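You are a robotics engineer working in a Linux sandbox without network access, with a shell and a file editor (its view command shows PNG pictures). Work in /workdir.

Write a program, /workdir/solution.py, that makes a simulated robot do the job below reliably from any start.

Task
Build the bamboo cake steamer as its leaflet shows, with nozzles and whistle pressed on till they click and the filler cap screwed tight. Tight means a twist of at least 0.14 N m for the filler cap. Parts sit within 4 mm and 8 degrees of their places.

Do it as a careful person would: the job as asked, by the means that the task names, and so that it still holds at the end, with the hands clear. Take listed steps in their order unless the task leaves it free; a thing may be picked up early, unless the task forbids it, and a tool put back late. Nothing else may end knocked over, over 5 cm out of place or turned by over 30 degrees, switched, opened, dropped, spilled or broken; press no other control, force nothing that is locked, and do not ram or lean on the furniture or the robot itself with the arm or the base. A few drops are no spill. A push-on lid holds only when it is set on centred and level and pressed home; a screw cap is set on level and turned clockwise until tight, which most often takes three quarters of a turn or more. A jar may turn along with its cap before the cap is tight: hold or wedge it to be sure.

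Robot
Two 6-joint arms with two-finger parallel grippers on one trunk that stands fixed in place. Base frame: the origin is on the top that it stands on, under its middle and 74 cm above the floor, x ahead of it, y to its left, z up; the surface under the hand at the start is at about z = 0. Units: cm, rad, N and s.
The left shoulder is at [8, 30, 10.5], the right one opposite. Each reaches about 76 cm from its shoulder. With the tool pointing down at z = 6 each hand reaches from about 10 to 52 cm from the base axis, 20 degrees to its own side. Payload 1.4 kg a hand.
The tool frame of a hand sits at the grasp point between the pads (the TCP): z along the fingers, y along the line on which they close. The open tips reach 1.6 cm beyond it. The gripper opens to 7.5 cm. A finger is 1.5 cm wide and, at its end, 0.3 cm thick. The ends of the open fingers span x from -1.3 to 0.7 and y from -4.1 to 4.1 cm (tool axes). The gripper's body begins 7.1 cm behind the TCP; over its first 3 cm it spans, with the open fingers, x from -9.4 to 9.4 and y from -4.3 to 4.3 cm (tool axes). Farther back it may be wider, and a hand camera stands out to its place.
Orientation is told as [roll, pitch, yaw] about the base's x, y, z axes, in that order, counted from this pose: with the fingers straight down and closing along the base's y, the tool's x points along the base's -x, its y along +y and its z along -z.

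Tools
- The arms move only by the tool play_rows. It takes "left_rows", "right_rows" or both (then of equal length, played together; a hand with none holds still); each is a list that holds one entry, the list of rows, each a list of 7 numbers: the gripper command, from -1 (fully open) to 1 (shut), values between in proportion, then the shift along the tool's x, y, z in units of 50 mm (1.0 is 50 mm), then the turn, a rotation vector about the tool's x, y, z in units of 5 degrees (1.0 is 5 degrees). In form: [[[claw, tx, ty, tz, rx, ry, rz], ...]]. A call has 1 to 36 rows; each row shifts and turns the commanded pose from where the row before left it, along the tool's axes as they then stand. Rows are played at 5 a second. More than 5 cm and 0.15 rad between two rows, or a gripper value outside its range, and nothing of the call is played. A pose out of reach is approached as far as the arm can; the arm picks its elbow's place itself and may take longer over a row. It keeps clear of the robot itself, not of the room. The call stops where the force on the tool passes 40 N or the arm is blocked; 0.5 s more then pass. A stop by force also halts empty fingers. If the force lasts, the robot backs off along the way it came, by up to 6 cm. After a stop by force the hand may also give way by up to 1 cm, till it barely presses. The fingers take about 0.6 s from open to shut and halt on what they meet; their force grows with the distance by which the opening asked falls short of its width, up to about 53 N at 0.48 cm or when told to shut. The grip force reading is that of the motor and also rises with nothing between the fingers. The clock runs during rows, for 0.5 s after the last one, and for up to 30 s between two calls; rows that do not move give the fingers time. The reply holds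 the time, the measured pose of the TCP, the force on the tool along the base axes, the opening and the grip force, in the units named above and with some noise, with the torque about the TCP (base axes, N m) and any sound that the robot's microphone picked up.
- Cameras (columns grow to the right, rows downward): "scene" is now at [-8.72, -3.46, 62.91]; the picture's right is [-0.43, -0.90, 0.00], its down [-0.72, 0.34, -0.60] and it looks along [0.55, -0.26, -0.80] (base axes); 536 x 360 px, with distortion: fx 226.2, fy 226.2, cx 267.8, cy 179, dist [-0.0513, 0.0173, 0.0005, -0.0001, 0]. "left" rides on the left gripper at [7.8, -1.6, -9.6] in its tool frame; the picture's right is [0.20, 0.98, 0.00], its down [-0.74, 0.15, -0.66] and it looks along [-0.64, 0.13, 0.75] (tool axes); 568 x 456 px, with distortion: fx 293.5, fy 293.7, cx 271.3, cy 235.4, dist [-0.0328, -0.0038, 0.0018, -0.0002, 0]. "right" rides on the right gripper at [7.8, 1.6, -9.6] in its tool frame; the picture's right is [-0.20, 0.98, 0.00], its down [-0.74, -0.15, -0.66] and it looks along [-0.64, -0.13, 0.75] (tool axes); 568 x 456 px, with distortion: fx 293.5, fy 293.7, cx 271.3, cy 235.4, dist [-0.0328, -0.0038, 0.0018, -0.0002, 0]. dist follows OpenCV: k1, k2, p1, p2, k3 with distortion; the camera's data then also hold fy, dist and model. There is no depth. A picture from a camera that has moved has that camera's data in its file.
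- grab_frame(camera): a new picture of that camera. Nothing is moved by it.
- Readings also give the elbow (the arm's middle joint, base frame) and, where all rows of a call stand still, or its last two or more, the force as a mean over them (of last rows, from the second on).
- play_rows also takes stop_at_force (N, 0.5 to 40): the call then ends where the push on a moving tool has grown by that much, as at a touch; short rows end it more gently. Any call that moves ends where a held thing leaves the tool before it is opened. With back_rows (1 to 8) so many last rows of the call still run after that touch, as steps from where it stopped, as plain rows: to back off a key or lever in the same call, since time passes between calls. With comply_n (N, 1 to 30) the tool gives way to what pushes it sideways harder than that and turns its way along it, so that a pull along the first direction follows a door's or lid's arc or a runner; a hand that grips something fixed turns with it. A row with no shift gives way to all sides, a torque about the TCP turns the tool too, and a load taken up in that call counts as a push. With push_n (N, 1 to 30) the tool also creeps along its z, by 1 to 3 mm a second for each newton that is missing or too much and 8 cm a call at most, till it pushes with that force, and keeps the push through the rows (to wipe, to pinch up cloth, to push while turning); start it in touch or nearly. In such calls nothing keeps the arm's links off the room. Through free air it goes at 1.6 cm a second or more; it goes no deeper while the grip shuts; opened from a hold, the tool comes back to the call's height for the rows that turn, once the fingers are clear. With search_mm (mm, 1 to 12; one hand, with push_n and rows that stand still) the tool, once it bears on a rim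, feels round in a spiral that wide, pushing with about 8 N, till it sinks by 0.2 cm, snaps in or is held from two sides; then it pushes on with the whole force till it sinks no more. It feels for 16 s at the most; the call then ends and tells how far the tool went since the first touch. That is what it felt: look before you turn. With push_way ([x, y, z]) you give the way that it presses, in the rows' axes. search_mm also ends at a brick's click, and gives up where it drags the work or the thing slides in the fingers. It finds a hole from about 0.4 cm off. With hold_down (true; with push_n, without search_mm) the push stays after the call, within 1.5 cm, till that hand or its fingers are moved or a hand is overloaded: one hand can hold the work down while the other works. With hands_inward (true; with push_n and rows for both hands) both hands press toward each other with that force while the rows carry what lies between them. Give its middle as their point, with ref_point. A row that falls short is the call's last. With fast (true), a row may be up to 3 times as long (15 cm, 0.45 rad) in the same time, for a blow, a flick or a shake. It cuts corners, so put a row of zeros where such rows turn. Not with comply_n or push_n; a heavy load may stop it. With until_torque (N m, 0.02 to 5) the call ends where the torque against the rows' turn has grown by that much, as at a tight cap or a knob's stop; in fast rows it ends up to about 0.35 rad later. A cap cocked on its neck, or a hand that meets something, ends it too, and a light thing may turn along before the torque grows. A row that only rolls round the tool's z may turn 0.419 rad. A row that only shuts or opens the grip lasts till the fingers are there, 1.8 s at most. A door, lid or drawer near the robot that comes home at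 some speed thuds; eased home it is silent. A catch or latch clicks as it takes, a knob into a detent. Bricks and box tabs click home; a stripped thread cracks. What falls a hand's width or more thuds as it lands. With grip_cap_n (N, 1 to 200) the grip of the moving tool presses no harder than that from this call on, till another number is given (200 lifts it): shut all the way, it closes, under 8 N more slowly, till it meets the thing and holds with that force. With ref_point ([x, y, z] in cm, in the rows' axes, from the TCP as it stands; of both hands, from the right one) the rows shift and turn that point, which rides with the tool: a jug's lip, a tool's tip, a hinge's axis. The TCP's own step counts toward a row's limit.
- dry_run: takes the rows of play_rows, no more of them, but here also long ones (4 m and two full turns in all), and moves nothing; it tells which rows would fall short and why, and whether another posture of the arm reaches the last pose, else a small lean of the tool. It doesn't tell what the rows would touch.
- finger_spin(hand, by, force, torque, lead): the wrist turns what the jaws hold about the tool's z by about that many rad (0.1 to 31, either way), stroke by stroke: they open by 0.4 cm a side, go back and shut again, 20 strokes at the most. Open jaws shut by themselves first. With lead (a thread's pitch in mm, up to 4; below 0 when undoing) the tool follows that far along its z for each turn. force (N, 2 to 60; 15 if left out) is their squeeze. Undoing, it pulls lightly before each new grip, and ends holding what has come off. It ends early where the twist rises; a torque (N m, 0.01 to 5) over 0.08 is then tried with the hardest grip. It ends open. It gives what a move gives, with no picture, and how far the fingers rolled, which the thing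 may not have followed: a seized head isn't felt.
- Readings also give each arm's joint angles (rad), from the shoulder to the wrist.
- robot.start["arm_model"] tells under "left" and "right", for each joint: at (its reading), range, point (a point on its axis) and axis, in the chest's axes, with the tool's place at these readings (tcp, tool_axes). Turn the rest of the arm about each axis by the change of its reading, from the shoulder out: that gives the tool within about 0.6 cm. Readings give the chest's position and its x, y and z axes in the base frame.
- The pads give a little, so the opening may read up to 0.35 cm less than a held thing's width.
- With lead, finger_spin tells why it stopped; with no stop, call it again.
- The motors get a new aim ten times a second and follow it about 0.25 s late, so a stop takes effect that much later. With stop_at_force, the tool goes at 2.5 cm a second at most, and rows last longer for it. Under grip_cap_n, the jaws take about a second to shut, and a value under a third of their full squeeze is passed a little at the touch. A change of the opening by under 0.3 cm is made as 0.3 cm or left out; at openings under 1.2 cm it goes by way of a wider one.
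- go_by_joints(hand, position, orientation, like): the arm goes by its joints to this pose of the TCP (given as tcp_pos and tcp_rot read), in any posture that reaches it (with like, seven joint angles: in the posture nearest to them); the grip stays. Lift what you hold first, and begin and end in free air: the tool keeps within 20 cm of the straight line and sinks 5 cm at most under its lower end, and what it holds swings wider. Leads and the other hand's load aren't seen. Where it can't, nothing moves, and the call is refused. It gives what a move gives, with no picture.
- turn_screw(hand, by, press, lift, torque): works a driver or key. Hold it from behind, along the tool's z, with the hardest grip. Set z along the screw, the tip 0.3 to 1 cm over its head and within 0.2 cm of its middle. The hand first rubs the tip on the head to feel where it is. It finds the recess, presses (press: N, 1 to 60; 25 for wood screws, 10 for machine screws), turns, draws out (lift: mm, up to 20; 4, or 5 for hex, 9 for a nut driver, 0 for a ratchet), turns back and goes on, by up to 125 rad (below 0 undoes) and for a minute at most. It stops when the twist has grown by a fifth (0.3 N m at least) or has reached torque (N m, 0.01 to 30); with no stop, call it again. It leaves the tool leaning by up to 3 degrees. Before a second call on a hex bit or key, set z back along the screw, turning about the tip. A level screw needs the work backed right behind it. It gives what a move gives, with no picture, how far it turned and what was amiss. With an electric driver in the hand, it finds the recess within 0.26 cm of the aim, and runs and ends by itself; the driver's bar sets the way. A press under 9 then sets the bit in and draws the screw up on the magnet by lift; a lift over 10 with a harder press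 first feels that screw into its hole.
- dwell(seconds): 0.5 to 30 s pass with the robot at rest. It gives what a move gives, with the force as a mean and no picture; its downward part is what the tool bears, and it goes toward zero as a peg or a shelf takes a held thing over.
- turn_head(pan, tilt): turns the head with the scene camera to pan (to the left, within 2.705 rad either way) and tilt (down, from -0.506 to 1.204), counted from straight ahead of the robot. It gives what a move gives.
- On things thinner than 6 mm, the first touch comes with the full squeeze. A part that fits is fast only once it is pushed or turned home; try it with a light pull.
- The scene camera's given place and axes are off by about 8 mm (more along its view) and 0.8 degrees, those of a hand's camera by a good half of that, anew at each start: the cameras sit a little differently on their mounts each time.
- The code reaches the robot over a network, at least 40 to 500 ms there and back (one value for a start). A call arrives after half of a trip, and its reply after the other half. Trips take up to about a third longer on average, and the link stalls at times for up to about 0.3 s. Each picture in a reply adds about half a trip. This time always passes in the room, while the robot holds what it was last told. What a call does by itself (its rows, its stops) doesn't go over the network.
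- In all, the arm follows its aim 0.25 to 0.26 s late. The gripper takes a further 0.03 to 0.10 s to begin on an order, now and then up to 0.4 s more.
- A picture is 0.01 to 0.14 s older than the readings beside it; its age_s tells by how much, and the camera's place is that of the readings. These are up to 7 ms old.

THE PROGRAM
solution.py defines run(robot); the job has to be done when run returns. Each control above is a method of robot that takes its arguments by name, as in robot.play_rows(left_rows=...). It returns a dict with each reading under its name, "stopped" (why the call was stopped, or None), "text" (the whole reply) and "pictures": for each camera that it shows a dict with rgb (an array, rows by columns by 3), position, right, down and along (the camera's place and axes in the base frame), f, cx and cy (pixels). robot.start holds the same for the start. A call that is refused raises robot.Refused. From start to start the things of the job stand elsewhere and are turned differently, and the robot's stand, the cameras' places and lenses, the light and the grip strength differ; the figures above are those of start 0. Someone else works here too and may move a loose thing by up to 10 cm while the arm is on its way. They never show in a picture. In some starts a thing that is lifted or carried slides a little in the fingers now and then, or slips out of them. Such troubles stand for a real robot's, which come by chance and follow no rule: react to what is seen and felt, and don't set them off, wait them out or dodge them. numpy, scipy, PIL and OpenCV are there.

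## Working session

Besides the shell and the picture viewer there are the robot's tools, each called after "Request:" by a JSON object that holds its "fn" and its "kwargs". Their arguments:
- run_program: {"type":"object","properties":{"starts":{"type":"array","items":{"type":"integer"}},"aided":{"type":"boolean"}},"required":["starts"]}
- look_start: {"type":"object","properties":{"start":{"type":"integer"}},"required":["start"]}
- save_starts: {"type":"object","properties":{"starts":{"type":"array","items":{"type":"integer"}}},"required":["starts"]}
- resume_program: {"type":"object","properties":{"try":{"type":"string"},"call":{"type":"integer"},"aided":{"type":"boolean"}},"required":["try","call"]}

Start 0 reads:
clock: 0.0
left_tcp_pos: [39.84, 29.8, 13.36]
left_tcp_rot: [-0.004, -0.002, 0.002]
left_force: [0.2, 0.6, 0.7]
left_moment: [0.02, -0.01, -0.01]
left_opening: 7.49
left_grip_force: 0.1
left_joint angles: [0.003, 0.436, 0.0, 1.257, 1.447, 1.567, 0.007]
left_elbow: [19.22, 29.89, 34.41]
right_tcp_pos: [8.6, -64.23, 13.13]
right_tcp_rot: [-0.007, 0.005, -0.002]
right_force: [-0.6, 0.7, -0.4]
right_moment: [0.01, -0.02, -0.03]
right_opening: 7.49
right_grip_force: 0.0
right_joint angles: [-1.365, 0.293, 0.0, 1.464, 1.379, 1.578, -1.363]
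right_elbow: [7.99, -39.4, 35.79]
chest position: [0.01, 0.0, 10.5]
chest axes: [[1.0, 0.0, 0.0], [0.0, 1.0, 0.0], [0.0, 0.0, 1.0]]
head pan, tilt: [-0.443, 0.922]
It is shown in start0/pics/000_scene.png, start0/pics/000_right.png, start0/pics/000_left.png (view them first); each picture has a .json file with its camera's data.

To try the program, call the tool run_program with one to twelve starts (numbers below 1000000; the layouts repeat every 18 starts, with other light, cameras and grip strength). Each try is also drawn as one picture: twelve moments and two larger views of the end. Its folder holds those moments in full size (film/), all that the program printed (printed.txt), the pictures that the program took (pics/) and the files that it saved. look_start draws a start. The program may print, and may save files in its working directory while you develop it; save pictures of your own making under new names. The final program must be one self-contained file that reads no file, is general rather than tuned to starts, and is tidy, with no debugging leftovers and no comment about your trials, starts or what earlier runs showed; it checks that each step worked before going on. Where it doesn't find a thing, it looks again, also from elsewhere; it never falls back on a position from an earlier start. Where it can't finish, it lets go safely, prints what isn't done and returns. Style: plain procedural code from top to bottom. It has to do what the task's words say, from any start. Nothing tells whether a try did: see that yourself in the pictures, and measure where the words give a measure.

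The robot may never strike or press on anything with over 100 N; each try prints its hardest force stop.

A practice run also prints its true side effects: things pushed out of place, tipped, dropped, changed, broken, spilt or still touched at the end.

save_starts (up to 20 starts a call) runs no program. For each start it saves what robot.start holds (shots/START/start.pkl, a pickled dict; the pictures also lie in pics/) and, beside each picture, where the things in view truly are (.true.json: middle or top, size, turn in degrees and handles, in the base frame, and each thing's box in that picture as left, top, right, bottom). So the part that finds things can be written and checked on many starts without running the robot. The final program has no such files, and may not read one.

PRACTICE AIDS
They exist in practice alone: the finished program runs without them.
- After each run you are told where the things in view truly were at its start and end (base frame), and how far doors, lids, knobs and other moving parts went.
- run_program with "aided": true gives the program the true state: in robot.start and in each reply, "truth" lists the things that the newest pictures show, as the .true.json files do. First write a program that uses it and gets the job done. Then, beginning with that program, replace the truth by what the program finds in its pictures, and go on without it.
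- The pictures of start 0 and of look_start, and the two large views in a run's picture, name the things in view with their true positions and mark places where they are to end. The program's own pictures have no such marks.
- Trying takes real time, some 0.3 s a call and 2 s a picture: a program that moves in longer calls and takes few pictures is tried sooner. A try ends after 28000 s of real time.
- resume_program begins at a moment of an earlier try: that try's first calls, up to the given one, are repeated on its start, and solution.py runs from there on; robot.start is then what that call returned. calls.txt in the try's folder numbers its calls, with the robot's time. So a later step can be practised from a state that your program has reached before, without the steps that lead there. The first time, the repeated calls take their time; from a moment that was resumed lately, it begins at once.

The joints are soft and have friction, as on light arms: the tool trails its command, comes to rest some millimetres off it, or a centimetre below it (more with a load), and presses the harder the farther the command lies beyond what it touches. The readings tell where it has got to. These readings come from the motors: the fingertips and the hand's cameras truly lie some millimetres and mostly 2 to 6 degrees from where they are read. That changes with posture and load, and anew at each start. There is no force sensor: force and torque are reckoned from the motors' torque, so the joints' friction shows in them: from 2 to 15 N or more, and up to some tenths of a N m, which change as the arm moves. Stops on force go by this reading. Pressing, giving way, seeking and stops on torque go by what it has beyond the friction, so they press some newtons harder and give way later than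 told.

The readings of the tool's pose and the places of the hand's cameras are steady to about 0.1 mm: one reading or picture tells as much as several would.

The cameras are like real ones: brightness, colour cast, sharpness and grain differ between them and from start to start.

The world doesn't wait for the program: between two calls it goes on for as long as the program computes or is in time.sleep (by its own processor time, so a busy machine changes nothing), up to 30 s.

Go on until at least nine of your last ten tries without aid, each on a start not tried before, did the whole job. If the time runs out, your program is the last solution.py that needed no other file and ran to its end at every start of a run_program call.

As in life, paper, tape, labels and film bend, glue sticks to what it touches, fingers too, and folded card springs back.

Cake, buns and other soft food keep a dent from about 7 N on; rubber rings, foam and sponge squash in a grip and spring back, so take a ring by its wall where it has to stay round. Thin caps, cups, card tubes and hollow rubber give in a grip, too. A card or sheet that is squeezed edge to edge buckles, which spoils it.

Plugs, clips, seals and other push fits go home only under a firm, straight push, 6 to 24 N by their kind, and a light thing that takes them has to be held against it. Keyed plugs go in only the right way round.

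```bash
cd /workdir; ls -laR . | head -50; cat start0/pics/*.json
```

```text
.:
total 16
drwxr-xr-x  4 agent agent 4096 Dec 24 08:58 .
drwxr-xr-x 22 root  root  4096 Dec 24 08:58 ..
drwxr-xr-x  2 agent agent 4096 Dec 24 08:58 pics
drwxr-xr-x  3 agent agent 4096 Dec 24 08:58 start0

./pics:
total 8
drwxr-xr-x 2 agent agent 4096 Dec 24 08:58 .
drwxr-xr-x 4 agent agent 4096 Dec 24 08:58 ..

./start0:
total 12
drwxr-xr-x 3 agent agent 4096 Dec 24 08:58 .
drwxr-xr-x 4 agent agent 4096 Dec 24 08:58 ..
drwxr-xr-x 2 agent agent 4096 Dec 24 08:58 pics

./start0/pics:
total 912
drwxr-xr-x 2 agent agent   4096 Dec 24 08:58 .
drwxr-xr-x 3 agent agent   4096 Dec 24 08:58 ..
-rw-r--r-- 1 agent agent    275 Jan  1  1970 000_left.json
-rw-r--r-- 1 agent agent 250048 Jan  1  1970 000_left.png
-rw-r--r-- 1 agent agent    277 Jan  1  1970 000_right.json
-rw-r--r-- 1 agent agent 363799 Jan  1  1970 000_right.png
-rw-r--r-- 1 agent agent    275 Jan  1  1970 000_scene.json
-rw-r--r-- 1 agent agent 291541 Jan  1  1970 000_scene.png
{"position": [32.0, 28.24, 22.95], "right": [-0.2051, 0.9787, -0.0035], "down": [0.7373, 0.1568, 0.6572], "along": [0.6437, 0.1321, -0.7538], "f": 293.5, "cx": 271.3, "cy": 235.4, "fy": 293.7, "dist": [-0.0328, -0.0038, 0.0018, -0.0002, 0], "model": "radial", "age_s": 0.038}{"position": [0.82, -62.49, 22.77], "right": [0.2045, 0.9788, -0.0095], "down": [0.7416, -0.1486, 0.6541], "along": [0.6388, -0.1407, -0.7563], "f": 293.5, "cx": 271.3, "cy": 235.4, "fy": 293.7, "dist": [-0.0328, -0.0038, 0.0018, -0.0002, 0], "model": "radial", "age_s": 0.038}{"position": [-8.72, -3.46, 62.91], "right": [-0.4294, -0.9031, 0.0], "down": [-0.7191, 0.3419, -0.6049], "along": [0.5463, -0.2598, -0.7963], "f": 226.2, "cx": 267.8, "cy": 179.0, "fy": 226.2, "dist": [-0.0513, 0.0173, 0.0005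, -0.0001, 0], "model": "radial", "age_s": 0.038}
```

View /workdir/start0/pics/000_scene.png

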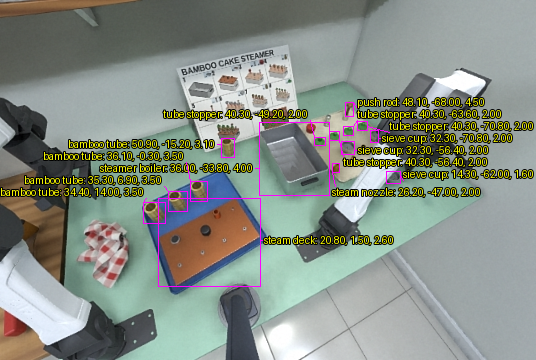

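View /workdir/start0/pics/000_left.png

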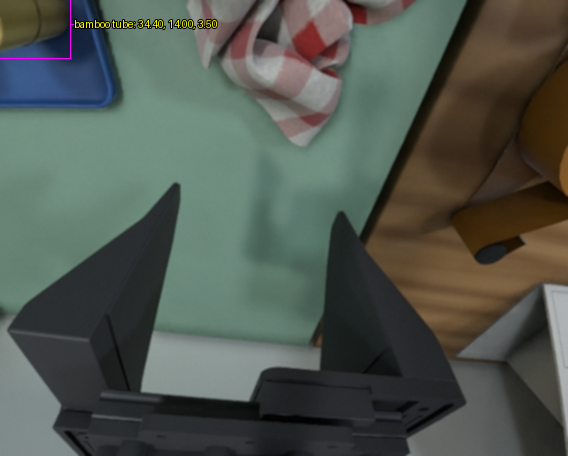

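View /workdir/start0/pics/000_right.png

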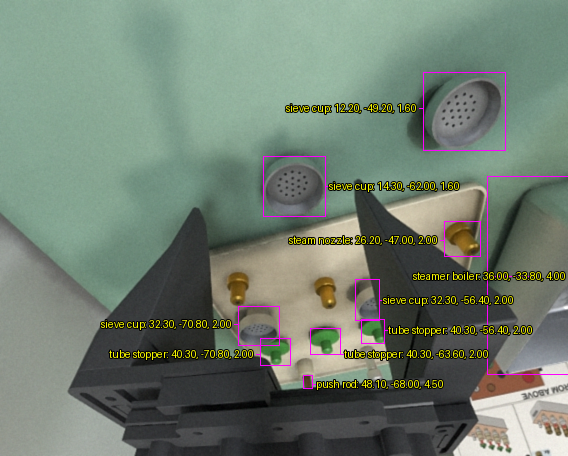

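Request:
{"fn": "save_starts", "kwargs": {"starts": [0,1,2,3,4,5,6,7,8,9,10,11,12,13,14,15,16,17]}}

```text
shots/0: start.pkl, pics/000_scene.true.json, pics/000_right.true.json, pics/000_left.true.json
shots/1: start.pkl, pics/000_scene.true.json, pics/000_right.true.json, pics/000_left.true.json
shots/2: start.pkl, pics/000_scene.true.json, pics/000_right.true.json, pics/000_left.true.json
shots/3: start.pkl, pics/000_scene.true.json, pics/000_right.true.json, pics/000_left.true.json
shots/4: start.pkl, pics/000_scene.true.json, pics/000_right.true.json, pics/000_left.true.json
shots/5: start.pkl, pics/000_scene.true.json, pics/000_right.true.json, pics/000_left.true.json
shots/6: start.pkl, pics/000_scene.true.json, pics/000_right.true.json, pics/000_left.true.json
shots/7: start.pkl, pics/000_scene.true.json, pics/000_right.true.json, pics/000_left.true.json
shots/8: start.pkl, pics/000_scene.true.json, pics/000_right.true.json, pics/000_left.true.json
shots/9: start.pkl, pics/000_scene.true.json, pics/000_right.true.json, pics/000_left.true.json
shots/10: start.pkl, pics/000_scene.true.json, pics/000_right.true.json, pics/000_left.true.json
shots/11: start.pkl, pics/000_scene.true.json, pics/000_right.true.json, pics/000_left.true.json
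shots/12: start.pkl, pics/000_scene.true.json, pics/000_right.true.json, pics/000_left.true.json
shots/13: start.pkl, pics/000_scene.true.json, pics/000_right.true.json, pics/000_left.true.json
shots/14: start.pkl, pics/000_scene.true.json, pics/000_right.true.json, pics/000_left.true.json
shots/15: start.pkl, pics/000_scene.true.json, pics/000_right.true.json, pics/000_left.true.json
shots/16: start.pkl, pics/000_scene.true.json, pics/000_right.true.json, pics/000_left.true.json
shots/17: start.pkl, pics/000_scene.true.json, pics/000_right.true.json, pics/000_left.true.json
```

```bash
cd /workdir; ls -R shots | head -40; ls pics | head -20; nproc; free -g; python3 -c "import cv2, scipy, numpy; print(cv2.__version__, scipy.__version__, numpy.__version__)"; pip list 2>/dev/null | head -50
```

```text
shots:
0
1
10
11
12
13
14
15
16
17
2
3
4
5
6
7
8
9

shots/0:
pics
start.pkl

shots/0/pics:
000_left.json
000_left.png
000_left.true.json
000_right.json
000_right.png
000_right.true.json
000_scene.json
000_scene.png
000_scene.true.json

shots/1:
pics
start.pkl

shots/1/pics:
2
               total        used        free      shared  buff/cache   available
Mem:               3           0           3           0           0           3
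Swap:              0           0           0
4.12.0 1.16.1 2.3.5
```

```bash
cd /workdir; cat shots/0/pics/000_scene.true.json; echo; cat shots/0/pics/000_right.true.json; echo; python3 -c "
import pickle
d=pickle.load(open('shots/0/start.pkl','rb'))
for k,v in d.items():
    if k=='pictures':
        for c in v: print(c,{a:(b if a!='rgb' else b.shape) for a,b in v[c].items()})
    else: print(k,':',v)
"
```

```text
{"time_s": 0.0, "things": [{"name": "steamer boiler", "centre": [36.0, -33.8, 4.0], "size": [27.8, 15.0, 8.0], "yaw": 176.0, "tilt": 0, "foot_top_z": [0.0, 8.0], "box": [259, 122, 329, 195]}, {"name": "steam deck", "centre": [20.8, 1.5, 2.6], "size": [25.4, 15.4, 4.3], "yaw": -83.0, "tilt": 0, "foot_top_z": [0.4, 4.7], "box": [158, 198, 260, 286]}, {"name": "sieve cup", "centre": [12.2, -49.2, 1.6], "size": [4.8, 4.6, 3.1], "yaw": -105.0, "tilt": 0, "foot_top_z": [0.0, 3.1]}, {"name": "bamboo tube", "centre": [34.4, 14.0, 3.5], "size": [3.9, 3.7, 6.2], "yaw": -83.0, "tilt": 0, "foot_top_z": [0.4, 6.6], "box": [143, 202, 165, 223]}, {"name": "tube stopper", "centre": [40.3, -49.2, 2.0], "size": [4.2, 4.1, 3.1], "yaw": -90.0, "tilt": 0, "foot_top_z": [0.4, 3.5], "box": [314, 137, 325, 145]}, {"name": "sieve cup", "centre": [32.3, -56.4, 2.0], "size": [4.8, 4.6, 3.1], "yaw": -90.0, "tilt": 0, "foot_top_z": [0.4, 3.5], "box": [341, 141, 354, 154]}, {"name": "bamboo tube", "centre": [35.3, 6.9, 3.5], "size": [3.9, 3.7, 6.2], "yaw": -83.0, "tilt": 0, "foot_top_z": [0.4, 6.6], "box": [168, 191, 187, 211]}, {"name": "tube stopper", "centre": [40.3, -56.4, 2.0], "size": [4.2, 4.1, 3.1], "yaw": -90.0, "tilt": 0, "foot_top_z": [0.4, 3.5], "box": [329, 131, 339, 140]}, {"name": "sieve cup", "centre": [14.3, -62.0, 1.6], "size": [4.8, 4.6, 3.1], "yaw": -72.0, "tilt": 0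, "foot_top_z": [0.0, 3.1], "box": [386, 171, 400, 183]}, {"name": "bamboo tube", "centre": [36.1, -0.3, 3.5], "size": [3.9, 3.7, 6.2], "yaw": -83.0, "tilt": 0, "foot_top_z": [0.4, 6.6], "box": [190, 181, 207, 201]}, {"name": "tube stopper", "centre": [40.3, -63.6, 2.0], "size": [4.2, 4.1, 3.1], "yaw": -90.0, "tilt": 0, "foot_top_z": [0.4, 3.5], "box": [343, 126, 353, 135]}, {"name": "sieve cup", "centre": [32.3, -70.8, 2.0], "size": [4.8, 4.6, 3.1], "yaw": -90.0, "tilt": 0, "foot_top_z": [0.4, 3.5], "box": [370, 130, 378, 142]}, {"name": "bamboo tube", "centre": [50.9, -15.2, 3.1], "size": [3.9, 3.7, 6.2], "yaw": 93.0, "tilt": 0, "foot_top_z": [0.0, 6.2], "box": [221, 138, 234, 157]}, {"name": "tube stopper", "centre": [40.3, -70.8, 2.0], "size": [4.2, 4.1, 3.1], "yaw": -90.0, "tilt": 0, "foot_top_z": [0.4, 3.5], "box": [357, 121, 367, 130]}, {"name": "push rod", "centre": [48.1, -68.0, 4.5], "size": [2.7, 2.6, 8.2], "yaw": -90.0, "tilt": 0, "foot_top_z": [0.4, 8.6], "box": [345, 102, 353, 116]}, {"name": "steam nozzle", "centre": [26.2, -47.0, 2.0], "size": [2.4, 2.4, 3.2], "yaw": 55.0, "tilt": 0, "foot_top_z": [0.4, 3.6], "box": [332, 163, 339, 172]}]}
{"time_s": 0.0, "things": [{"name": "steamer boiler", "centre": [36.0, -33.8, 4.0], "size": [27.8, 15.0, 8.0], "yaw": 176.0, "tilt": 0, "foot_top_z": [0.0, 8.0], "box": [487, 176, 582, 374]}, {"name": "steam deck", "centre": [20.8, 1.5, 2.6], "size": [25.4, 15.4, 4.3], "yaw": -83.0, "tilt": 0, "foot_top_z": [0.4, 4.7]}, {"name": "sieve cup", "centre": [12.2, -49.2, 1.6], "size": [4.8, 4.6, 3.1], "yaw": -105.0, "tilt": 0, "foot_top_z": [0.0, 3.1], "box": [423, 72, 505, 150]}, {"name": "bamboo tube", "centre": [34.4, 14.0, 3.5], "size": [3.9, 3.7, 6.2], "yaw": -83.0, "tilt": 0, "foot_top_z": [0.4, 6.6]}, {"name": "tube stopper",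 "centre": [40.3, -49.2, 2.0], "size": [4.2, 4.1, 3.1], "yaw": -90.0, "tilt": 0, "foot_top_z": [0.4, 3.5]}, {"name": "sieve cup", "centre": [32.3, -56.4, 2.0], "size": [4.8, 4.6, 3.1], "yaw": -90.0, "tilt": 0, "foot_top_z": [0.4, 3.5], "box": [355, 279, 379, 320]}, {"name": "bamboo tube", "centre": [35.3, 6.9, 3.5], "size": [3.9, 3.7, 6.2], "yaw": -83.0, "tilt": 0, "foot_top_z": [0.4, 6.6]}, {"name": "tube stopper", "centre": [40.3, -56.4, 2.0], "size": [4.2, 4.1, 3.1], "yaw": -90.0, "tilt": 0, "foot_top_z": [0.4, 3.5], "box": [361, 319, 384, 343]}, {"name": "sieve cup", "centre": [14.3, -62.0, 1.6], "size": [4.8, 4.6, 3.1], "yaw": -72.0, "tilt": 0, "foot_top_z": [0.0, 3.1], "box": [263, 156, 325, 216]}, {"name": "bamboo tube", "centre": [36.1, -0.3, 3.5], "size": [3.9, 3.7, 6.2], "yaw": -83.0, "tilt": 0, "foot_top_z": [0.4, 6.6]}, {"name": "tube stopper", "centre": [40.3, -63.6, 2.0], "size": [4.2, 4.1, 3.1], "yaw": -90.0, "tilt": 0, "foot_top_z": [0.4, 3.5], "box": [310, 328, 340, 354]}, {"name": "sieve cup", "centre": [32.3, -70.8, 2.0], "size": [4.8, 4.6, 3.1], "yaw": -90.0, "tilt": 0, "foot_top_z": [0.4, 3.5], "box": [238, 306, 279, 345]}, {"name": "bamboo tube", "centre": [50.9, -15.2, 3.1], "size": [3.9, 3.7, 6.2], "yaw": 93.0, "tilt": 0, "foot_top_z": [0.0, 6.2]}, {"name": "tube stopper", "centre": [40.3, -70.8, 2.0], "size": [4.2, 4.1, 3.1], "yaw": -90.0, "tilt": 0, "foot_top_z": [0.4, 3.5], "box": [260, 338, 290, 365]}, {"name": "push rod", "centre": [48.1, -68.0, 4.5], "size": [2.7, 2.6, 8.2], "yaw": -90.0, "tilt": 0, "foot_top_z": [0.4, 8.6], "box": [303, 375, 312, 388]}, {"name": "steam nozzle", "centre": [26.2, -47.0, 2.0], "size": [2.4, 2.4, 3.2], "yaw": 55.0, "tilt": 0, "foot_top_z": [0.4, 3.6], "box": [444, 221, 480, 256]}]}
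stopped : None
text : clock: 0.0
left_tcp_pos: [39.84, 29.8, 13.36]
left_tcp_rot: [-0.004, -0.002, 0.002]
left_force: [0.2, 0.6, 0.7]
left_moment: [0.02, -0.01, -0.01]
left_opening: 7.49
left_grip_force: 0.1
left_joint angles: [0.003, 0.436, 0.0, 1.257, 1.447, 1.567, 0.007]
left_elbow: [19.22, 29.89, 34.41]
right_tcp_pos: [8.6, -64.23, 13.13]
right_tcp_rot: [-0.007, 0.005, -0.002]
right_force: [-0.6, 0.7, -0.4]
right_moment: [0.01, -0.02, -0.03]
right_opening: 7.49
right_grip_force: 0.0
right_joint angles: [-1.365, 0.293, 0.0, 1.464, 1.379, 1.578, -1.363]
right_elbow: [7.99, -39.4, 35.79]
chest position: [0.01, 0.0, 10.5]
chest axes: [[1.0, 0.0, 0.0], [0.0, 1.0, 0.0], [0.0, 0.0, 1.0]]
head pan, tilt: [-0.443, 0.922]
clock : 0.0
left_tcp_pos : [39.84, 29.8, 13.36]
left_tcp_rot : [-0.004, -0.002, 0.002]
left_force : [0.2, 0.6, 0.7]
left_moment : [0.02, -0.01, -0.01]
left_opening : 7.49
left_grip_force : 0.1
left_joint angles : [0.003, 0.436, 0.0, 1.257, 1.447, 1.567, 0.007]
left_elbow : [19.22, 29.89, 34.41]
right_tcp_pos : [8.6, -64.23, 13.13]
right_tcp_rot : [-0.007, 0.005, -0.002]
right_force : [-0.6, 0.7, -0.4]
right_moment : [0.01, -0.02, -0.03]
right_opening : 7.49
right_grip_force : 0.0
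right_joint angles : [-1.365, 0.293, 0.0, 1.464, 1.379, 1.578, -1.363]
right_elbow : [7.99, -39.4, 35.79]
chest position : [0.01, 0.0, 10.5]
chest axes : [[1.0, 0.0, 0.0], [0.0, 1.0, 0.0], [0.0, 0.0, 1.0]]
head pan, tilt : [-0.443, 0.922]
scene {'position': array([-8.72, -3.46, 62.91]), 'right': array([-0.4294, -0.9031,  0.    ]), 'down': array([-0.7191,  0.3419, -0.6049]), 'along': array([ 0.5463, -0.2598, -0.7963]), 'f': 226.2, 'cx': 267.8, 'cy': 179.0, 'fy': 226.2, 'dist': array([-0.0513,  0.0173,  0.0005, -0.0001,  0.    ]), 'model': 'radial', 'age_s': 0.038, 'rgb': (360, 536, 3)}
right {'position': array([  0.82, -62.49,  22.77]), 'right': array([ 0.2045,  0.9788, -0.0095]), 'down': array([ 0.7416, -0.1486,  0.6541]), 'along': array([ 0.6388, -0.1407, -0.7563]), 'f': 293.5, 'cx': 271.3, 'cy': 235.4, 'fy': 293.7, 'dist': array([-0.0328, -0.0038,  0.0018, -0.0002,  0.    ]), 'model': 'radial', 'age_s': 0.038, 'rgb': (456, 568, 3)}
left {'position': array([32.  , 28.24, 22.95]), 'right': array([-0.2051,  0.9787, -0.0035]), 'down': array([0.7373, 0.1568, 0.6572]), 'along': array([ 0.6437,  0.1321, -0.7538]), 'f': 293.5, 'cx': 271.3, 'cy': 235.4, 'fy': 293.7, 'dist': array([-0.0328, -0.0038,  0.0018, -0.0002,  0.    ]), 'model': 'radial', 'age_s': 0.038, 'rgb': (456, 568, 3)}
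arm_model : {'left': {'at': [0.00419, 0.43633, 0.0, 1.25681, 1.44705, 1.56818, 0.00628], 'range': [[-2.58309, 3.01942], [-1.53589, 2.05949], [0.0, 0.0], [0.03491, 3.05433], [-1.53589, 1.53589], [0.03491, 3.10669], [-2.05949, 2.05949]], 'point': [[6.0, 30.0, -4.09], [8.0, 29.99, 0.0], [8.0, 29.99, 0.0], [19.16, 29.94, 23.93], [44.21, 29.84, 26.89], [48.17, 29.83, 19.5], [44.22, 29.83, 15.96]], 'axis': [[0.0, 0.0, -1.0], [0.0041, 1.0, 0.0], [0.0, 0.0, 0.0], [0.0041, 1.0, 0.0], [0.0041, 1.0, 0.0], [1.0, -0.0041, 0.0014], [-0.0014, 0.0027, 1.0]], 'slides': [False, False, False, False, False, False, False], 'tcp': [39.84, 29.79, 2.86], 'tool_axes': [[-1.0, -0.0022, -0.0014], [-0.0022, 1.0, -0.0027], [0.0014, -0.0027, -1.0]]}, 'right': {'at': [-1.36555, 0.29234, 0.0, 1.46451, 1.37811, 1.5776, -1.3638], 'range': [[-2.58309, 3.01942], [-1.53589, 2.05949], [0.0, 0.0], [0.03491, 3.05433], [-1.53589, 1.53589], [0.03491, 3.10669], [-2.05949, 2.05949]], 'point': [[6.0, -30.0, -4.09], [6.41, -31.96, 0.0], [6.41, -31.96, 0.0], [7.96, -39.41, 25.28], [13.09, -64.07, 26.65], [13.91, -67.98, 19.27], [13.08, -64.14, 15.72]], 'axis': [[0.0, 0.0, 1.0], [0.979, 0.2038, 0.0], [0.0, 0.0, 0.0], [0.979, 0.2038, 0.0], [0.979, 0.2038, 0.0], [-0.2038, 0.979, -0.0065], [-0.0053, -0.0078, -1.0]], 'slides': [False, False, False, False, False, False, False], 'tcp': [8.61, -64.24, 2.64], 'tool_axes': [[-1.0, 0.0017, 0.0053], [0.0017, 1.0, -0.0078], [-0.0053, -0.0078, -1.0]]}}
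```

```bash
cd /workdir; mkdir -p v; python3 -c "
import cv2, numpy as np
im=cv2.imread('shots/0/pics/000_scene.png')
cv2.imwrite('v/a.png',cv2.resize(im[20:320,100:440],None,fx=4,fy=4,interpolation=cv2.INTER_CUBIC))
ims=[cv2.imread(f'shots/{i}/pics/000_scene.png') for i in range(18)]
for k in range(2):
    cv2.imwrite(f'v/m{k}.png',np.vstack([np.hstack(ims[9*k+3*r:9*k+3*r+3]) for r in range(3)]))
"
```

```text
(no output)
```

View /workdir/v/a.png

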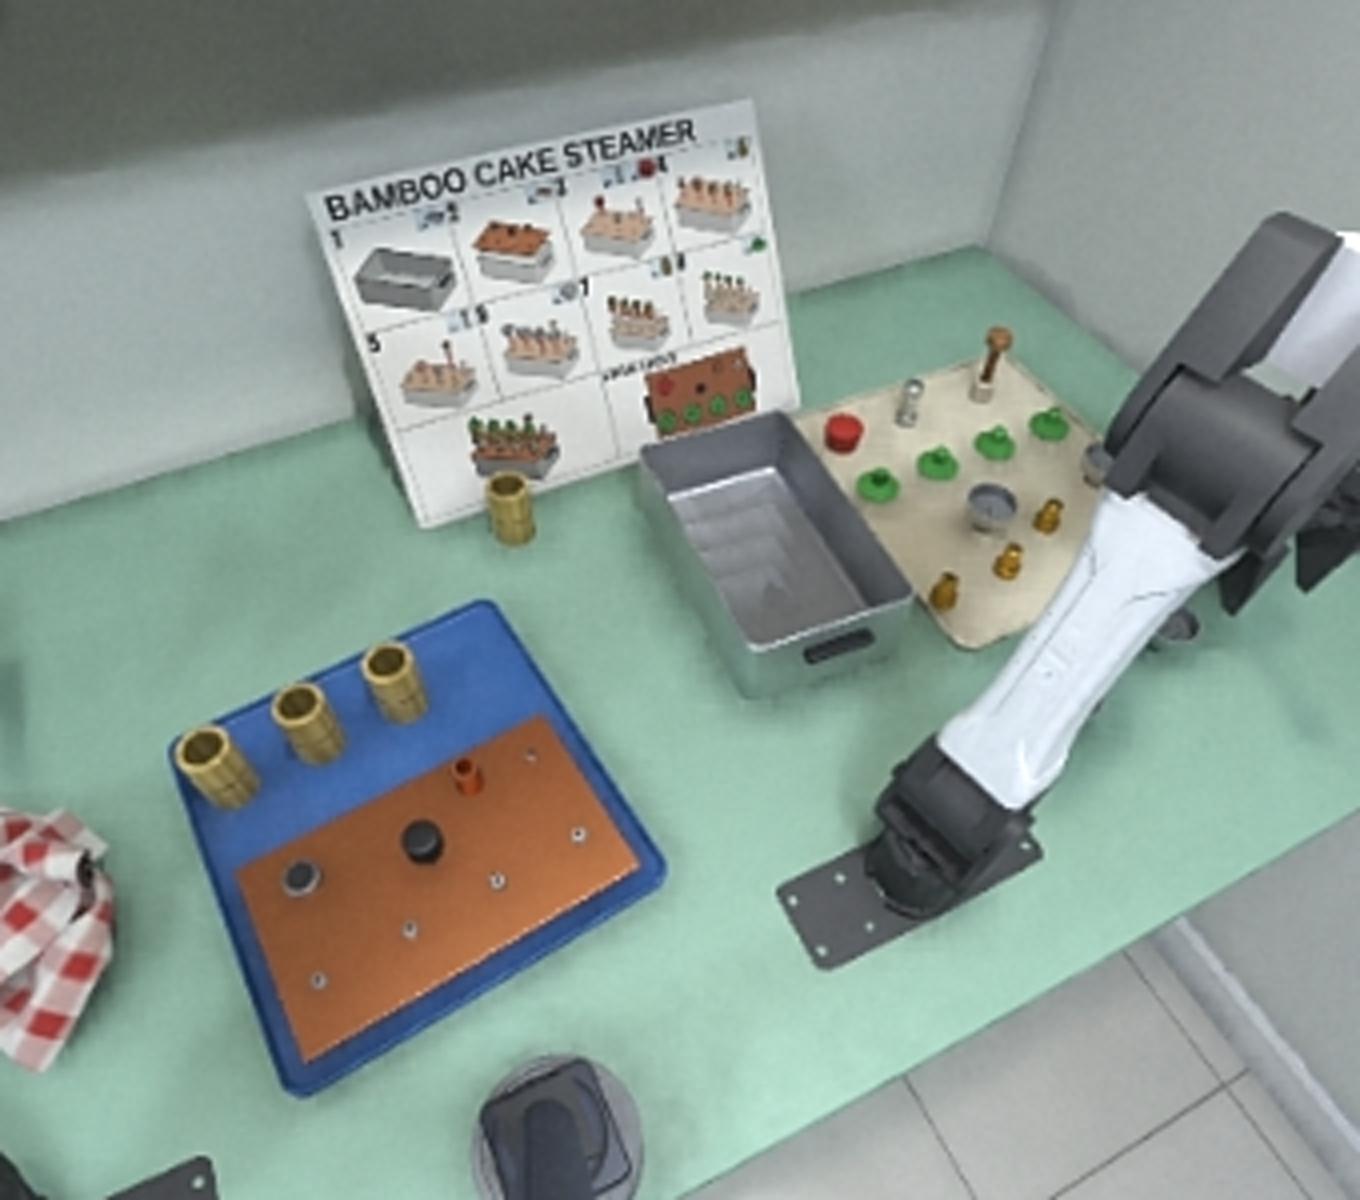

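View /workdir/v/m0.png

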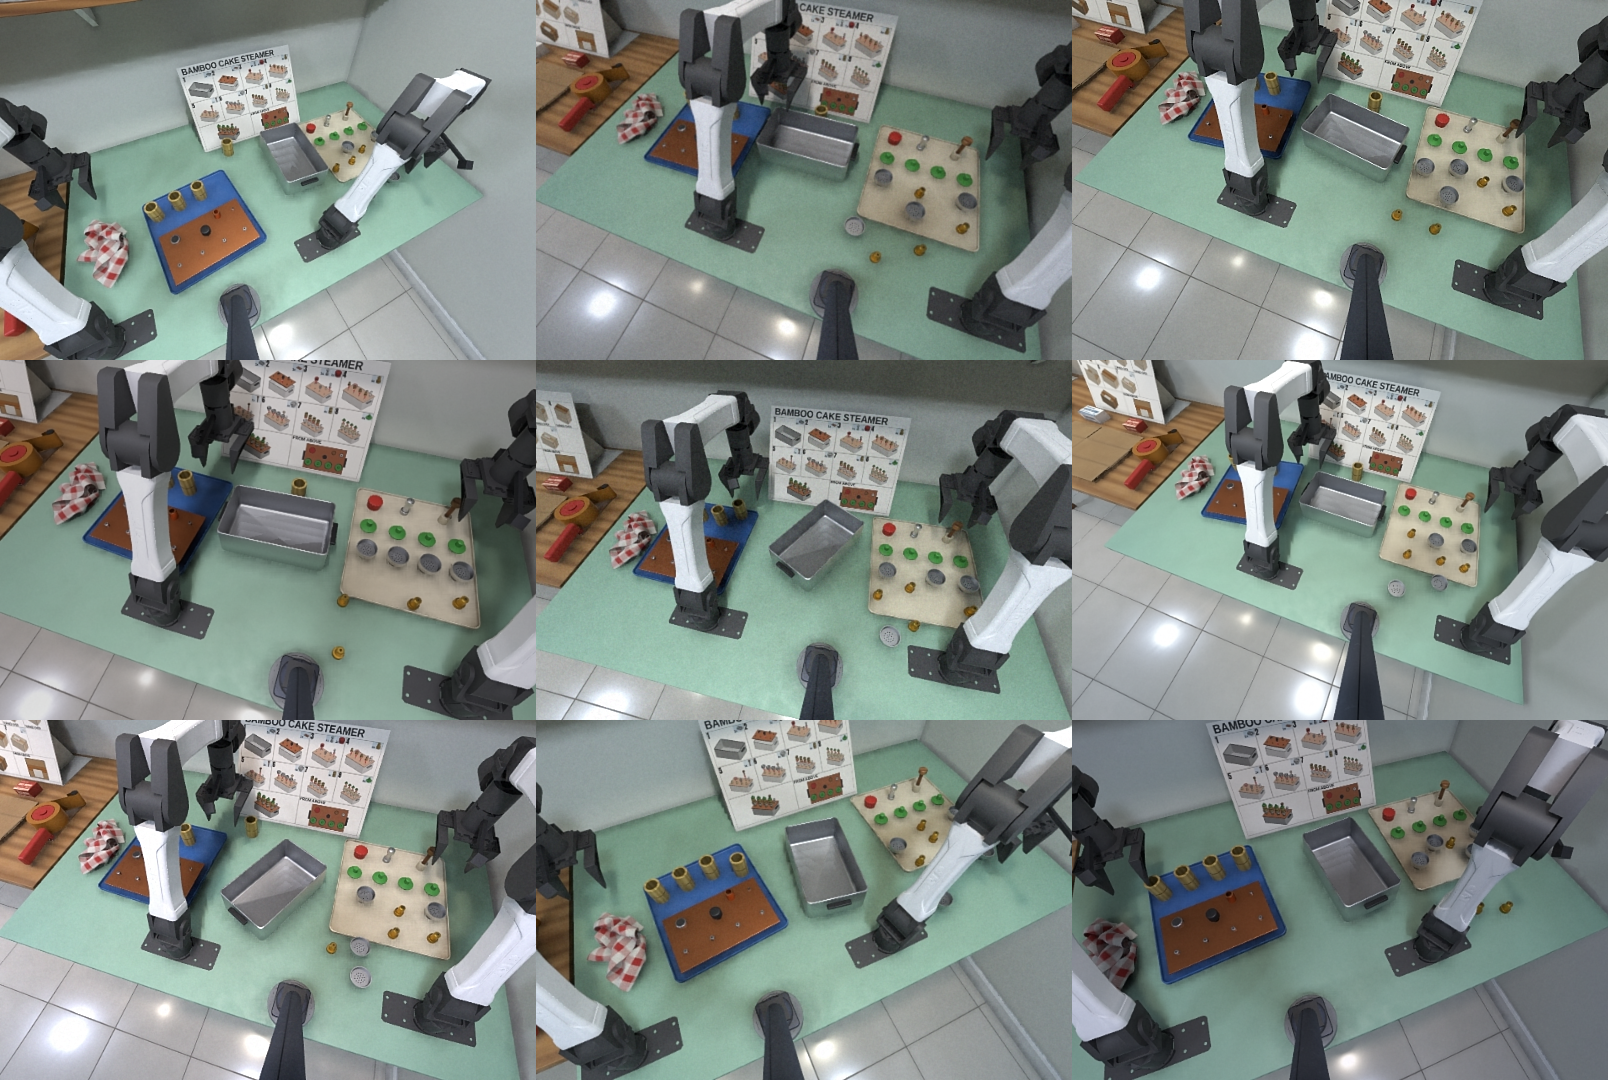

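View /workdir/v/m1.png

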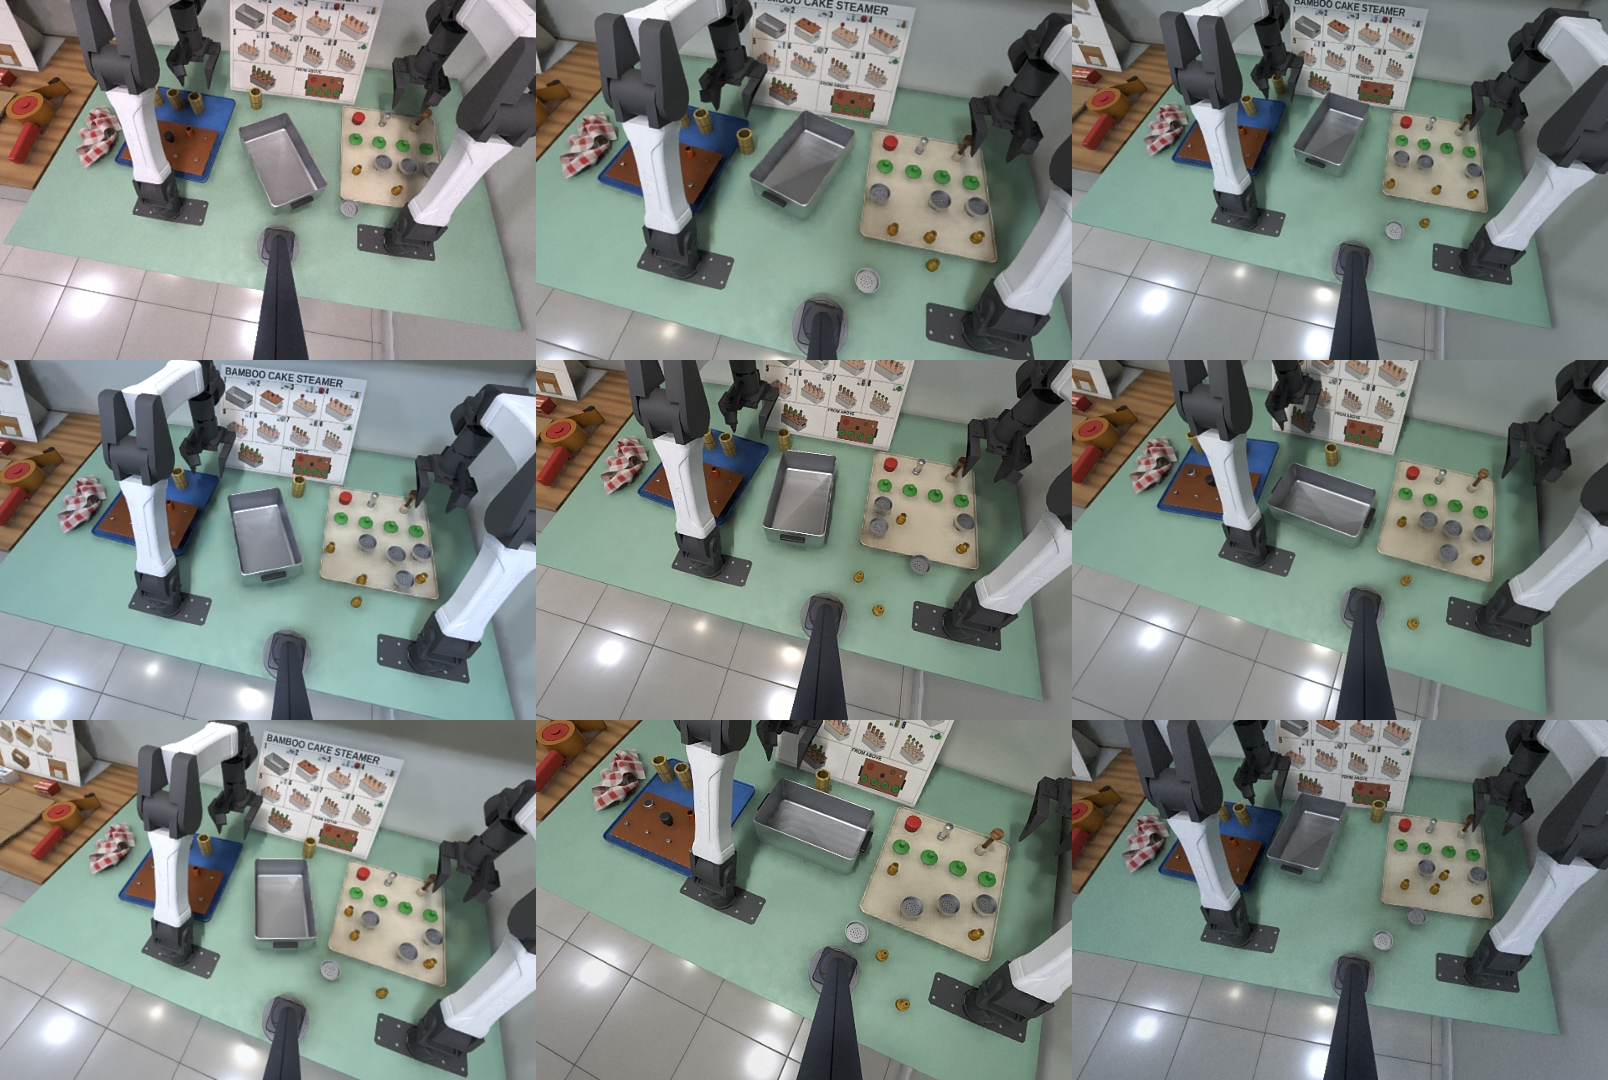

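```bash
cd /workdir; cat > tr.py <<'E'
import json,pickle,sys,numpy as np
for i in range(18):
    d=pickle.load(open(f'shots/{i}/start.pkl','rb'))
    t=json.load(open(f'shots/{i}/pics/000_scene.true.json'))['things']
    s=d['pictures']['scene']
    print('==',i,'L',d['left_tcp_pos'],'R',d['right_tcp_pos'],'head',d['head pan, tilt'],'cam',s['position'],s['f'],d['pictures']['left']['f'],d['pictures']['right']['f'])
    by={}
    for x in t: by.setdefault(x['name'],[]).append(x)
    print('  '+' | '.join(n.split()[-1]+': '+' '.join('(%.0f,%.0f%s)'%(x['centre'][0],x['centre'][1],(',y%d'%x['yaw'] if n in('steamer boiler','steam deck') else '')+(',T%d'%x['tilt'] if x['tilt'] else '')) for x in v) for n,v in by.items()))
E
python3 tr.py; python3 - <<'E'
import json
seen={}
for i in range(18):
    for x in json.load(open(f'/workdir/shots/{i}/pics/000_scene.true.json'))['things']:
        seen.setdefault((x['name'],tuple(x['size'])),x)
for k,v in seen.items(): print(v)
E
```

```text
== 0 L [39.84, 29.8, 13.36] R [8.6, -64.23, 13.13] head [-0.443, 0.922] cam [-8.72 -3.46 62.91] 226.2 293.5 293.5
  boiler: (36,-34,y176) | deck: (21,2,y-83) | cup: (12,-49) (32,-56) (14,-62) (32,-71) | tube: (34,14) (35,7) (36,-0) (51,-15) | stopper: (40,-49) (40,-56) (40,-64) (40,-71) | rod: (48,-68) | nozzle: (26,-47)
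== 1 L [39.94, 29.77, 11.67] R [39.95, -29.75, 13.02] head [0.346, 1.016] cam [-9.02  2.51 62.18] 260.6 293.5 293.5
  boiler: (36,18,y-89) | deck: (26,49,y-88) | cup: (32,-4) (16,-0) (25,-14) (32,-26) | tube: (41,60) (41,53) (41,46) (48,18) | stopper: (40,-4) (40,-11) (40,-19) (40,-26) | rod: (48,-23) | nozzle: (32,-14)
== 2 L [39.79, 29.76, 13.26] R [39.84, -29.83, 13.09] head [0.356, 1.108] cam [-9.7   2.34 61.51] 249.6 293.5 293.5
  boiler: (31,12,y80) | deck: (27,45,y-84) | cup: (30,-8) (32,-16) (23,-15) (32,-31) | tube: (41,57) (42,50) (43,43) (46,11) | stopper: (40,-9) (40,-16) (40,-24) (40,-31) | rod: (48,-28) | nozzle: (14,-14)
== 3 L [39.89, 29.78, 12.18] R [39.68, -29.82, 13.13] head [0.284, 1.004] cam [-8.79  2.11 62.28] 294.9 293.5 293.5
  boiler: (32,12,y92) | deck: (24,44,y-94) | cup: (32,-9) (32,-16) (32,-24) (32,-31) | tube: (40,54) (40,47) (39,40) (45,10) | stopper: (40,-9) (40,-16) (40,-24) (40,-31) | rod: (48,-28) | nozzle: (19,-6)
== 4 L [40.0, 29.76, 11.66] R [39.76, -29.84, 13.08] head [0.209, 0.939] cam [-8.23  1.65 62.76] 244.1 293.5 293.5
  boiler: (32,6,y149) | deck: (22,43,y-92) | cup: (27,-14) (10,-15) (28,-27) (27,-36) | tube: (37,53) (37,46) (37,39) (41,33) | stopper: (35,-14) (35,-21) (35,-29) (35,-36) | rod: (43,-33) | nozzle: (24,-21)
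== 5 L [39.9, 29.78, 12.88] R [40.01, -29.81, 13.05] head [0.333, 1.061] cam [-9.28  2.32 61.81] 222.9 293.5 293.5
  boiler: (34,16,y-92) | deck: (27,49,y-83) | cup: (12,-7) (31,-16) (18,-18) (32,-26) | tube: (40,62) (41,54) (42,47) (51,16) | stopper: (40,-4) (40,-11) (40,-19) (40,-26) | rod: (48,-23) | nozzle: (32,-8)
== 6 L [39.85, 29.81, 12.54] R [39.85, -29.76, 13.08] head [0.272, 1.047] cam [-9.08  1.93 61.94] 263.4 293.5 293.5
  boiler: (27,11,y152) | deck: (24,47,y-92) | cup: (32,-13) (10,-14) (17,-13) (32,-31) | tube: (40,57) (40,50) (39,43) (48,24) | stopper: (40,-9) (40,-16) (40,-24) (40,-31) | rod: (48,-28) | nozzle: (31,-22)
== 7 L [39.86, 29.76, 13.18] R [8.65, -64.23, 13.13] head [-0.419, 1.044] cam [-9.41 -2.94 61.97] 280.2 293.5 293.5
  boiler: (30,-24,y-9) | deck: (27,5,y-83) | cup: (28,-47) (9,-48) (17,-69) (32,-71) | tube: (40,18) (41,11) (42,4) (40,-4) | stopper: (40,-49) (40,-56) (40,-64) (40,-71) | rod: (48,-68) | nozzle: (22,-50)
== 8 L [39.96, 29.77, 11.03] R [15.8, -53.9, 13.16] head [-0.36, 1.016] cam [-9.06 -2.61 62.17] 279.5 293.5 293.5
  boiler: (32,-20,y-173) | deck: (29,14,y-84) | cup: (28,-39) (32,-46) (26,-55) (32,-61) | tube: (43,27) (44,20) (44,12) (45,5) | stopper: (40,-39) (40,-46) (40,-54) (40,-61) | rod: (48,-58) | nozzle: (31,-52)
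== 9 L [40.01, 29.79, 11.52] R [39.9, -29.8, 13.08] head [0.138, 1.155] cam [-9.71  0.88 61.22] 235.4 293.5 293.5
  boiler: (22,2,y31) | deck: (25,36,y-94) | cup: (12,-17) (27,-26) (27,-34) (27,-41) | tube: (41,46) (40,38) (40,31) (44,13) | stopper: (35,-19) (35,-26) (35,-34) (35,-41) | rod: (43,-38) | nozzle: (25,-20)
== 10 L [39.87, 29.79, 13.05] R [39.95, -29.76, 13.04] head [0.229, 0.995] cam [-8.63  1.72 62.34] 293.1 293.5 293.5
  boiler: (35,11,y162) | deck: (28,46,y-96) | cup: (31,-8) (32,-22) (10,-8) (32,-31) | tube: (44,55) (43,48) (42,41) (38,27) | stopper: (40,-9) (40,-16) (40,-24) (40,-31) | rod: (48,-28) | nozzle: (23,-12)
== 11 L [39.86, 29.77, 12.9] R [39.83, -29.79, 13.08] head [0.201, 1.093] cam [-9.29  1.37 61.63] 228.8 293.5 293.5
  boiler: (36,12,y169) | deck: (28,47,y-89) | cup: (32,-9) (32,-16) (10,-9) (32,-31) | tube: (43,58) (43,51) (43,44) (56,37) | stopper: (40,-9) (40,-16) (40,-24) (40,-31) | rod: (48,-28) | nozzle: (24,-7)
== 12 L [39.9, 29.78, 12.34] R [39.86, -29.78, 13.09] head [0.209, 1.014] cam [-8.72  1.55 62.19] 264.7 293.5 293.5
  boiler: (28,12,y24) | deck: (29,46,y-93) | cup: (23,-26) (32,-16) (30,-24) (32,-31) | tube: (44,56) (44,49) (44,42) (48,5) | stopper: (40,-9) (40,-16) (40,-24) (40,-31) | rod: (48,-28) | nozzle: (22,-16)
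== 13 L [39.81, 29.8, 13.13] R [39.75, -29.79, 12.95] head [0.25, 1.121] cam [-9.58  1.63 61.43] 256.9 293.5 293.5
  boiler: (29,12,y4) | deck: (28,45,y-98) | cup: (32,-9) (26,-9) (18,-20) (32,-31) | tube: (44,53) (43,46) (42,39) (48,23) | stopper: (40,-9) (40,-16) (40,-24) (40,-31) | rod: (48,-28) | nozzle: (5,-12)
== 14 L [39.7, 29.75, 13.22] R [39.73, -29.81, 13.1] head [0.288, 1.147] cam [-9.85  1.82 61.27] 245.2 293.5 293.5
  boiler: (23,17,y84) | deck: (21,51,y-84) | cup: (19,-18) (27,-11) (27,-18) (27,-26) | tube: (35,63) (36,56) (37,49) (42,20) | stopper: (35,-4) (35,-11) (35,-19) (35,-26) | rod: (43,-23) | nozzle: (26,-5)
== 15 L [39.9, 29.79, 12.39] R [39.73, -29.79, 13.13] head [0.337, 1.005] cam [-8.93  2.48 62.26] 257.2 293.5 293.5
  boiler: (28,10,y21) | deck: (24,42,y-85) | cup: (32,-14) (14,-7) (26,-24) (32,-31) | tube: (38,54) (39,47) (40,40) (51,8) | stopper: (40,-9) (40,-16) (40,-24) (40,-31) | rod: (48,-28) | nozzle: (14,-20)
== 16 L [39.91, 29.77, 11.65] R [39.86, -29.86, 13.08] head [0.414, 1.171] cam [-10.31   2.49  61.12] 284.1 293.5 293.5
  boiler: (30,17,y-91) | deck: (16,52,y-90) | cup: (10,-1) (20,-11) (24,-18) (27,-26) | tube: (31,63) (31,56) (31,48) (45,21) | stopper: (35,-4) (35,-11) (35,-19) (35,-26) | rod: (43,-23) | nozzle: (8,-8)
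== 17 L [39.76, 29.81, 13.18] R [39.93, -29.82, 13.08] head [0.171, 1.114] cam [-9.42  1.14 61.49] 247.0 293.5 293.5
  boiler: (37,18,y172) | deck: (28,46,y-94) | cup: (10,-6) (32,-16) (17,-14) (32,-31) | tube: (44,55) (43,48) (43,41) (51,-1) | stopper: (40,-9) (40,-16) (40,-24) (40,-31) | rod: (48,-28) | nozzle: (27,-11)
{'name': 'steamer boiler', 'centre': [36.0, -33.8, 4.0], 'size': [27.8, 15.0, 8.0], 'yaw': 176.0, 'tilt': 0, 'foot_top_z': [0.0, 8.0], 'box': [259, 122, 329, 195]}
{'name': 'steam deck', 'centre': [20.8, 1.5, 2.6], 'size': [25.4, 15.4, 4.3], 'yaw': -83.0, 'tilt': 0, 'foot_top_z': [0.4, 4.7], 'box': [158, 198, 260, 286]}
{'name': 'sieve cup', 'centre': [12.2, -49.2, 1.6], 'size': [4.8, 4.6, 3.1], 'yaw': -105.0, 'tilt': 0, 'foot_top_z': [0.0, 3.1]}
{'name': 'bamboo tube', 'centre': [34.4, 14.0, 3.5], 'size': [3.9, 3.7, 6.2], 'yaw': -83.0, 'tilt': 0, 'foot_top_z': [0.4, 6.6], 'box': [143, 202, 165, 223]}
{'name': 'tube stopper', 'centre': [40.3, -49.2, 2.0], 'size': [4.2, 4.1, 3.1], 'yaw': -90.0, 'tilt': 0, 'foot_top_z': [0.4, 3.5], 'box': [314, 137, 325, 145]}
{'name': 'push rod', 'centre': [48.1, -68.0, 4.5], 'size': [2.7, 2.6, 8.2], 'yaw': -90.0, 'tilt': 0, 'foot_top_z': [0.4, 8.6], 'box': [345, 102, 353, 116]}
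{'name': 'steam nozzle', 'centre': [26.2, -47.0, 2.0], 'size': [2.4, 2.4, 3.2], 'yaw': 55.0, 'tilt': 0, 'foot_top_z': [0.4, 3.6], 'box': [332, 163, 339, 172]}
```

Request:
{"fn": "look_start", "kwargs": {"start": 3}}

```text
clock: 0.0
left_tcp_pos: [39.89, 29.78, 12.18]
left_tcp_rot: [-0.004, -0.004, 0.002]
left_force: [-0.7, -0.3, -0.3]
left_moment: [-0.03, 0.0, 0.0]
left_opening: 7.5
left_grip_force: 0.0
left_joint angles: [0.005, 0.431, 0.0, 1.311, 1.396, 1.569, 0.007]
left_elbow: [19.0, 29.92, 34.5]
right_tcp_pos: [39.68, -29.82, 13.13]
right_tcp_rot: [0.002, 0.005, -0.007]
right_force: [-0.1, -0.1, -0.1]
right_moment: [0.01, 0.01, -0.01]
right_opening: 7.5
right_grip_force: 0.1
right_joint angles: [0.003, 0.435, 0.0, 1.269, 1.442, 1.569, 0.01]
right_elbow: [19.1, -30.03, 34.51]
chest position: [-0.01, -0.01, 10.5]
chest axes: [[1.0, 0.0, 0.0], [0.0, 1.0, 0.0], [0.0, 0.0, 1.0]]
head pan, tilt: [0.284, 1.004]
pictures: runs/002_start3/pics/000_scene.png, runs/002_start3/pics/000_right.png, runs/002_start3/pics/000_left.png
```

View /workdir/runs/002_start3/pics/000_scene.png

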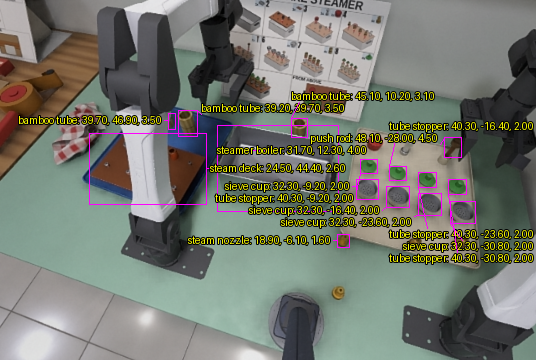

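```bash
cd /workdir; python3 -c "
import cv2, numpy as np
ims=[cv2.imread(f'shots/{i}/pics/000_{c}.png') for i,c in [(1,'left'),(1,'right'),(4,'right'),(9,'left'),(9,'right'),(16,'right')]]
cv2.imwrite('v/a.png',np.vstack([np.hstack(ims[:3]),np.hstack(ims[3:])]))
"
```

```text
(no output)
```

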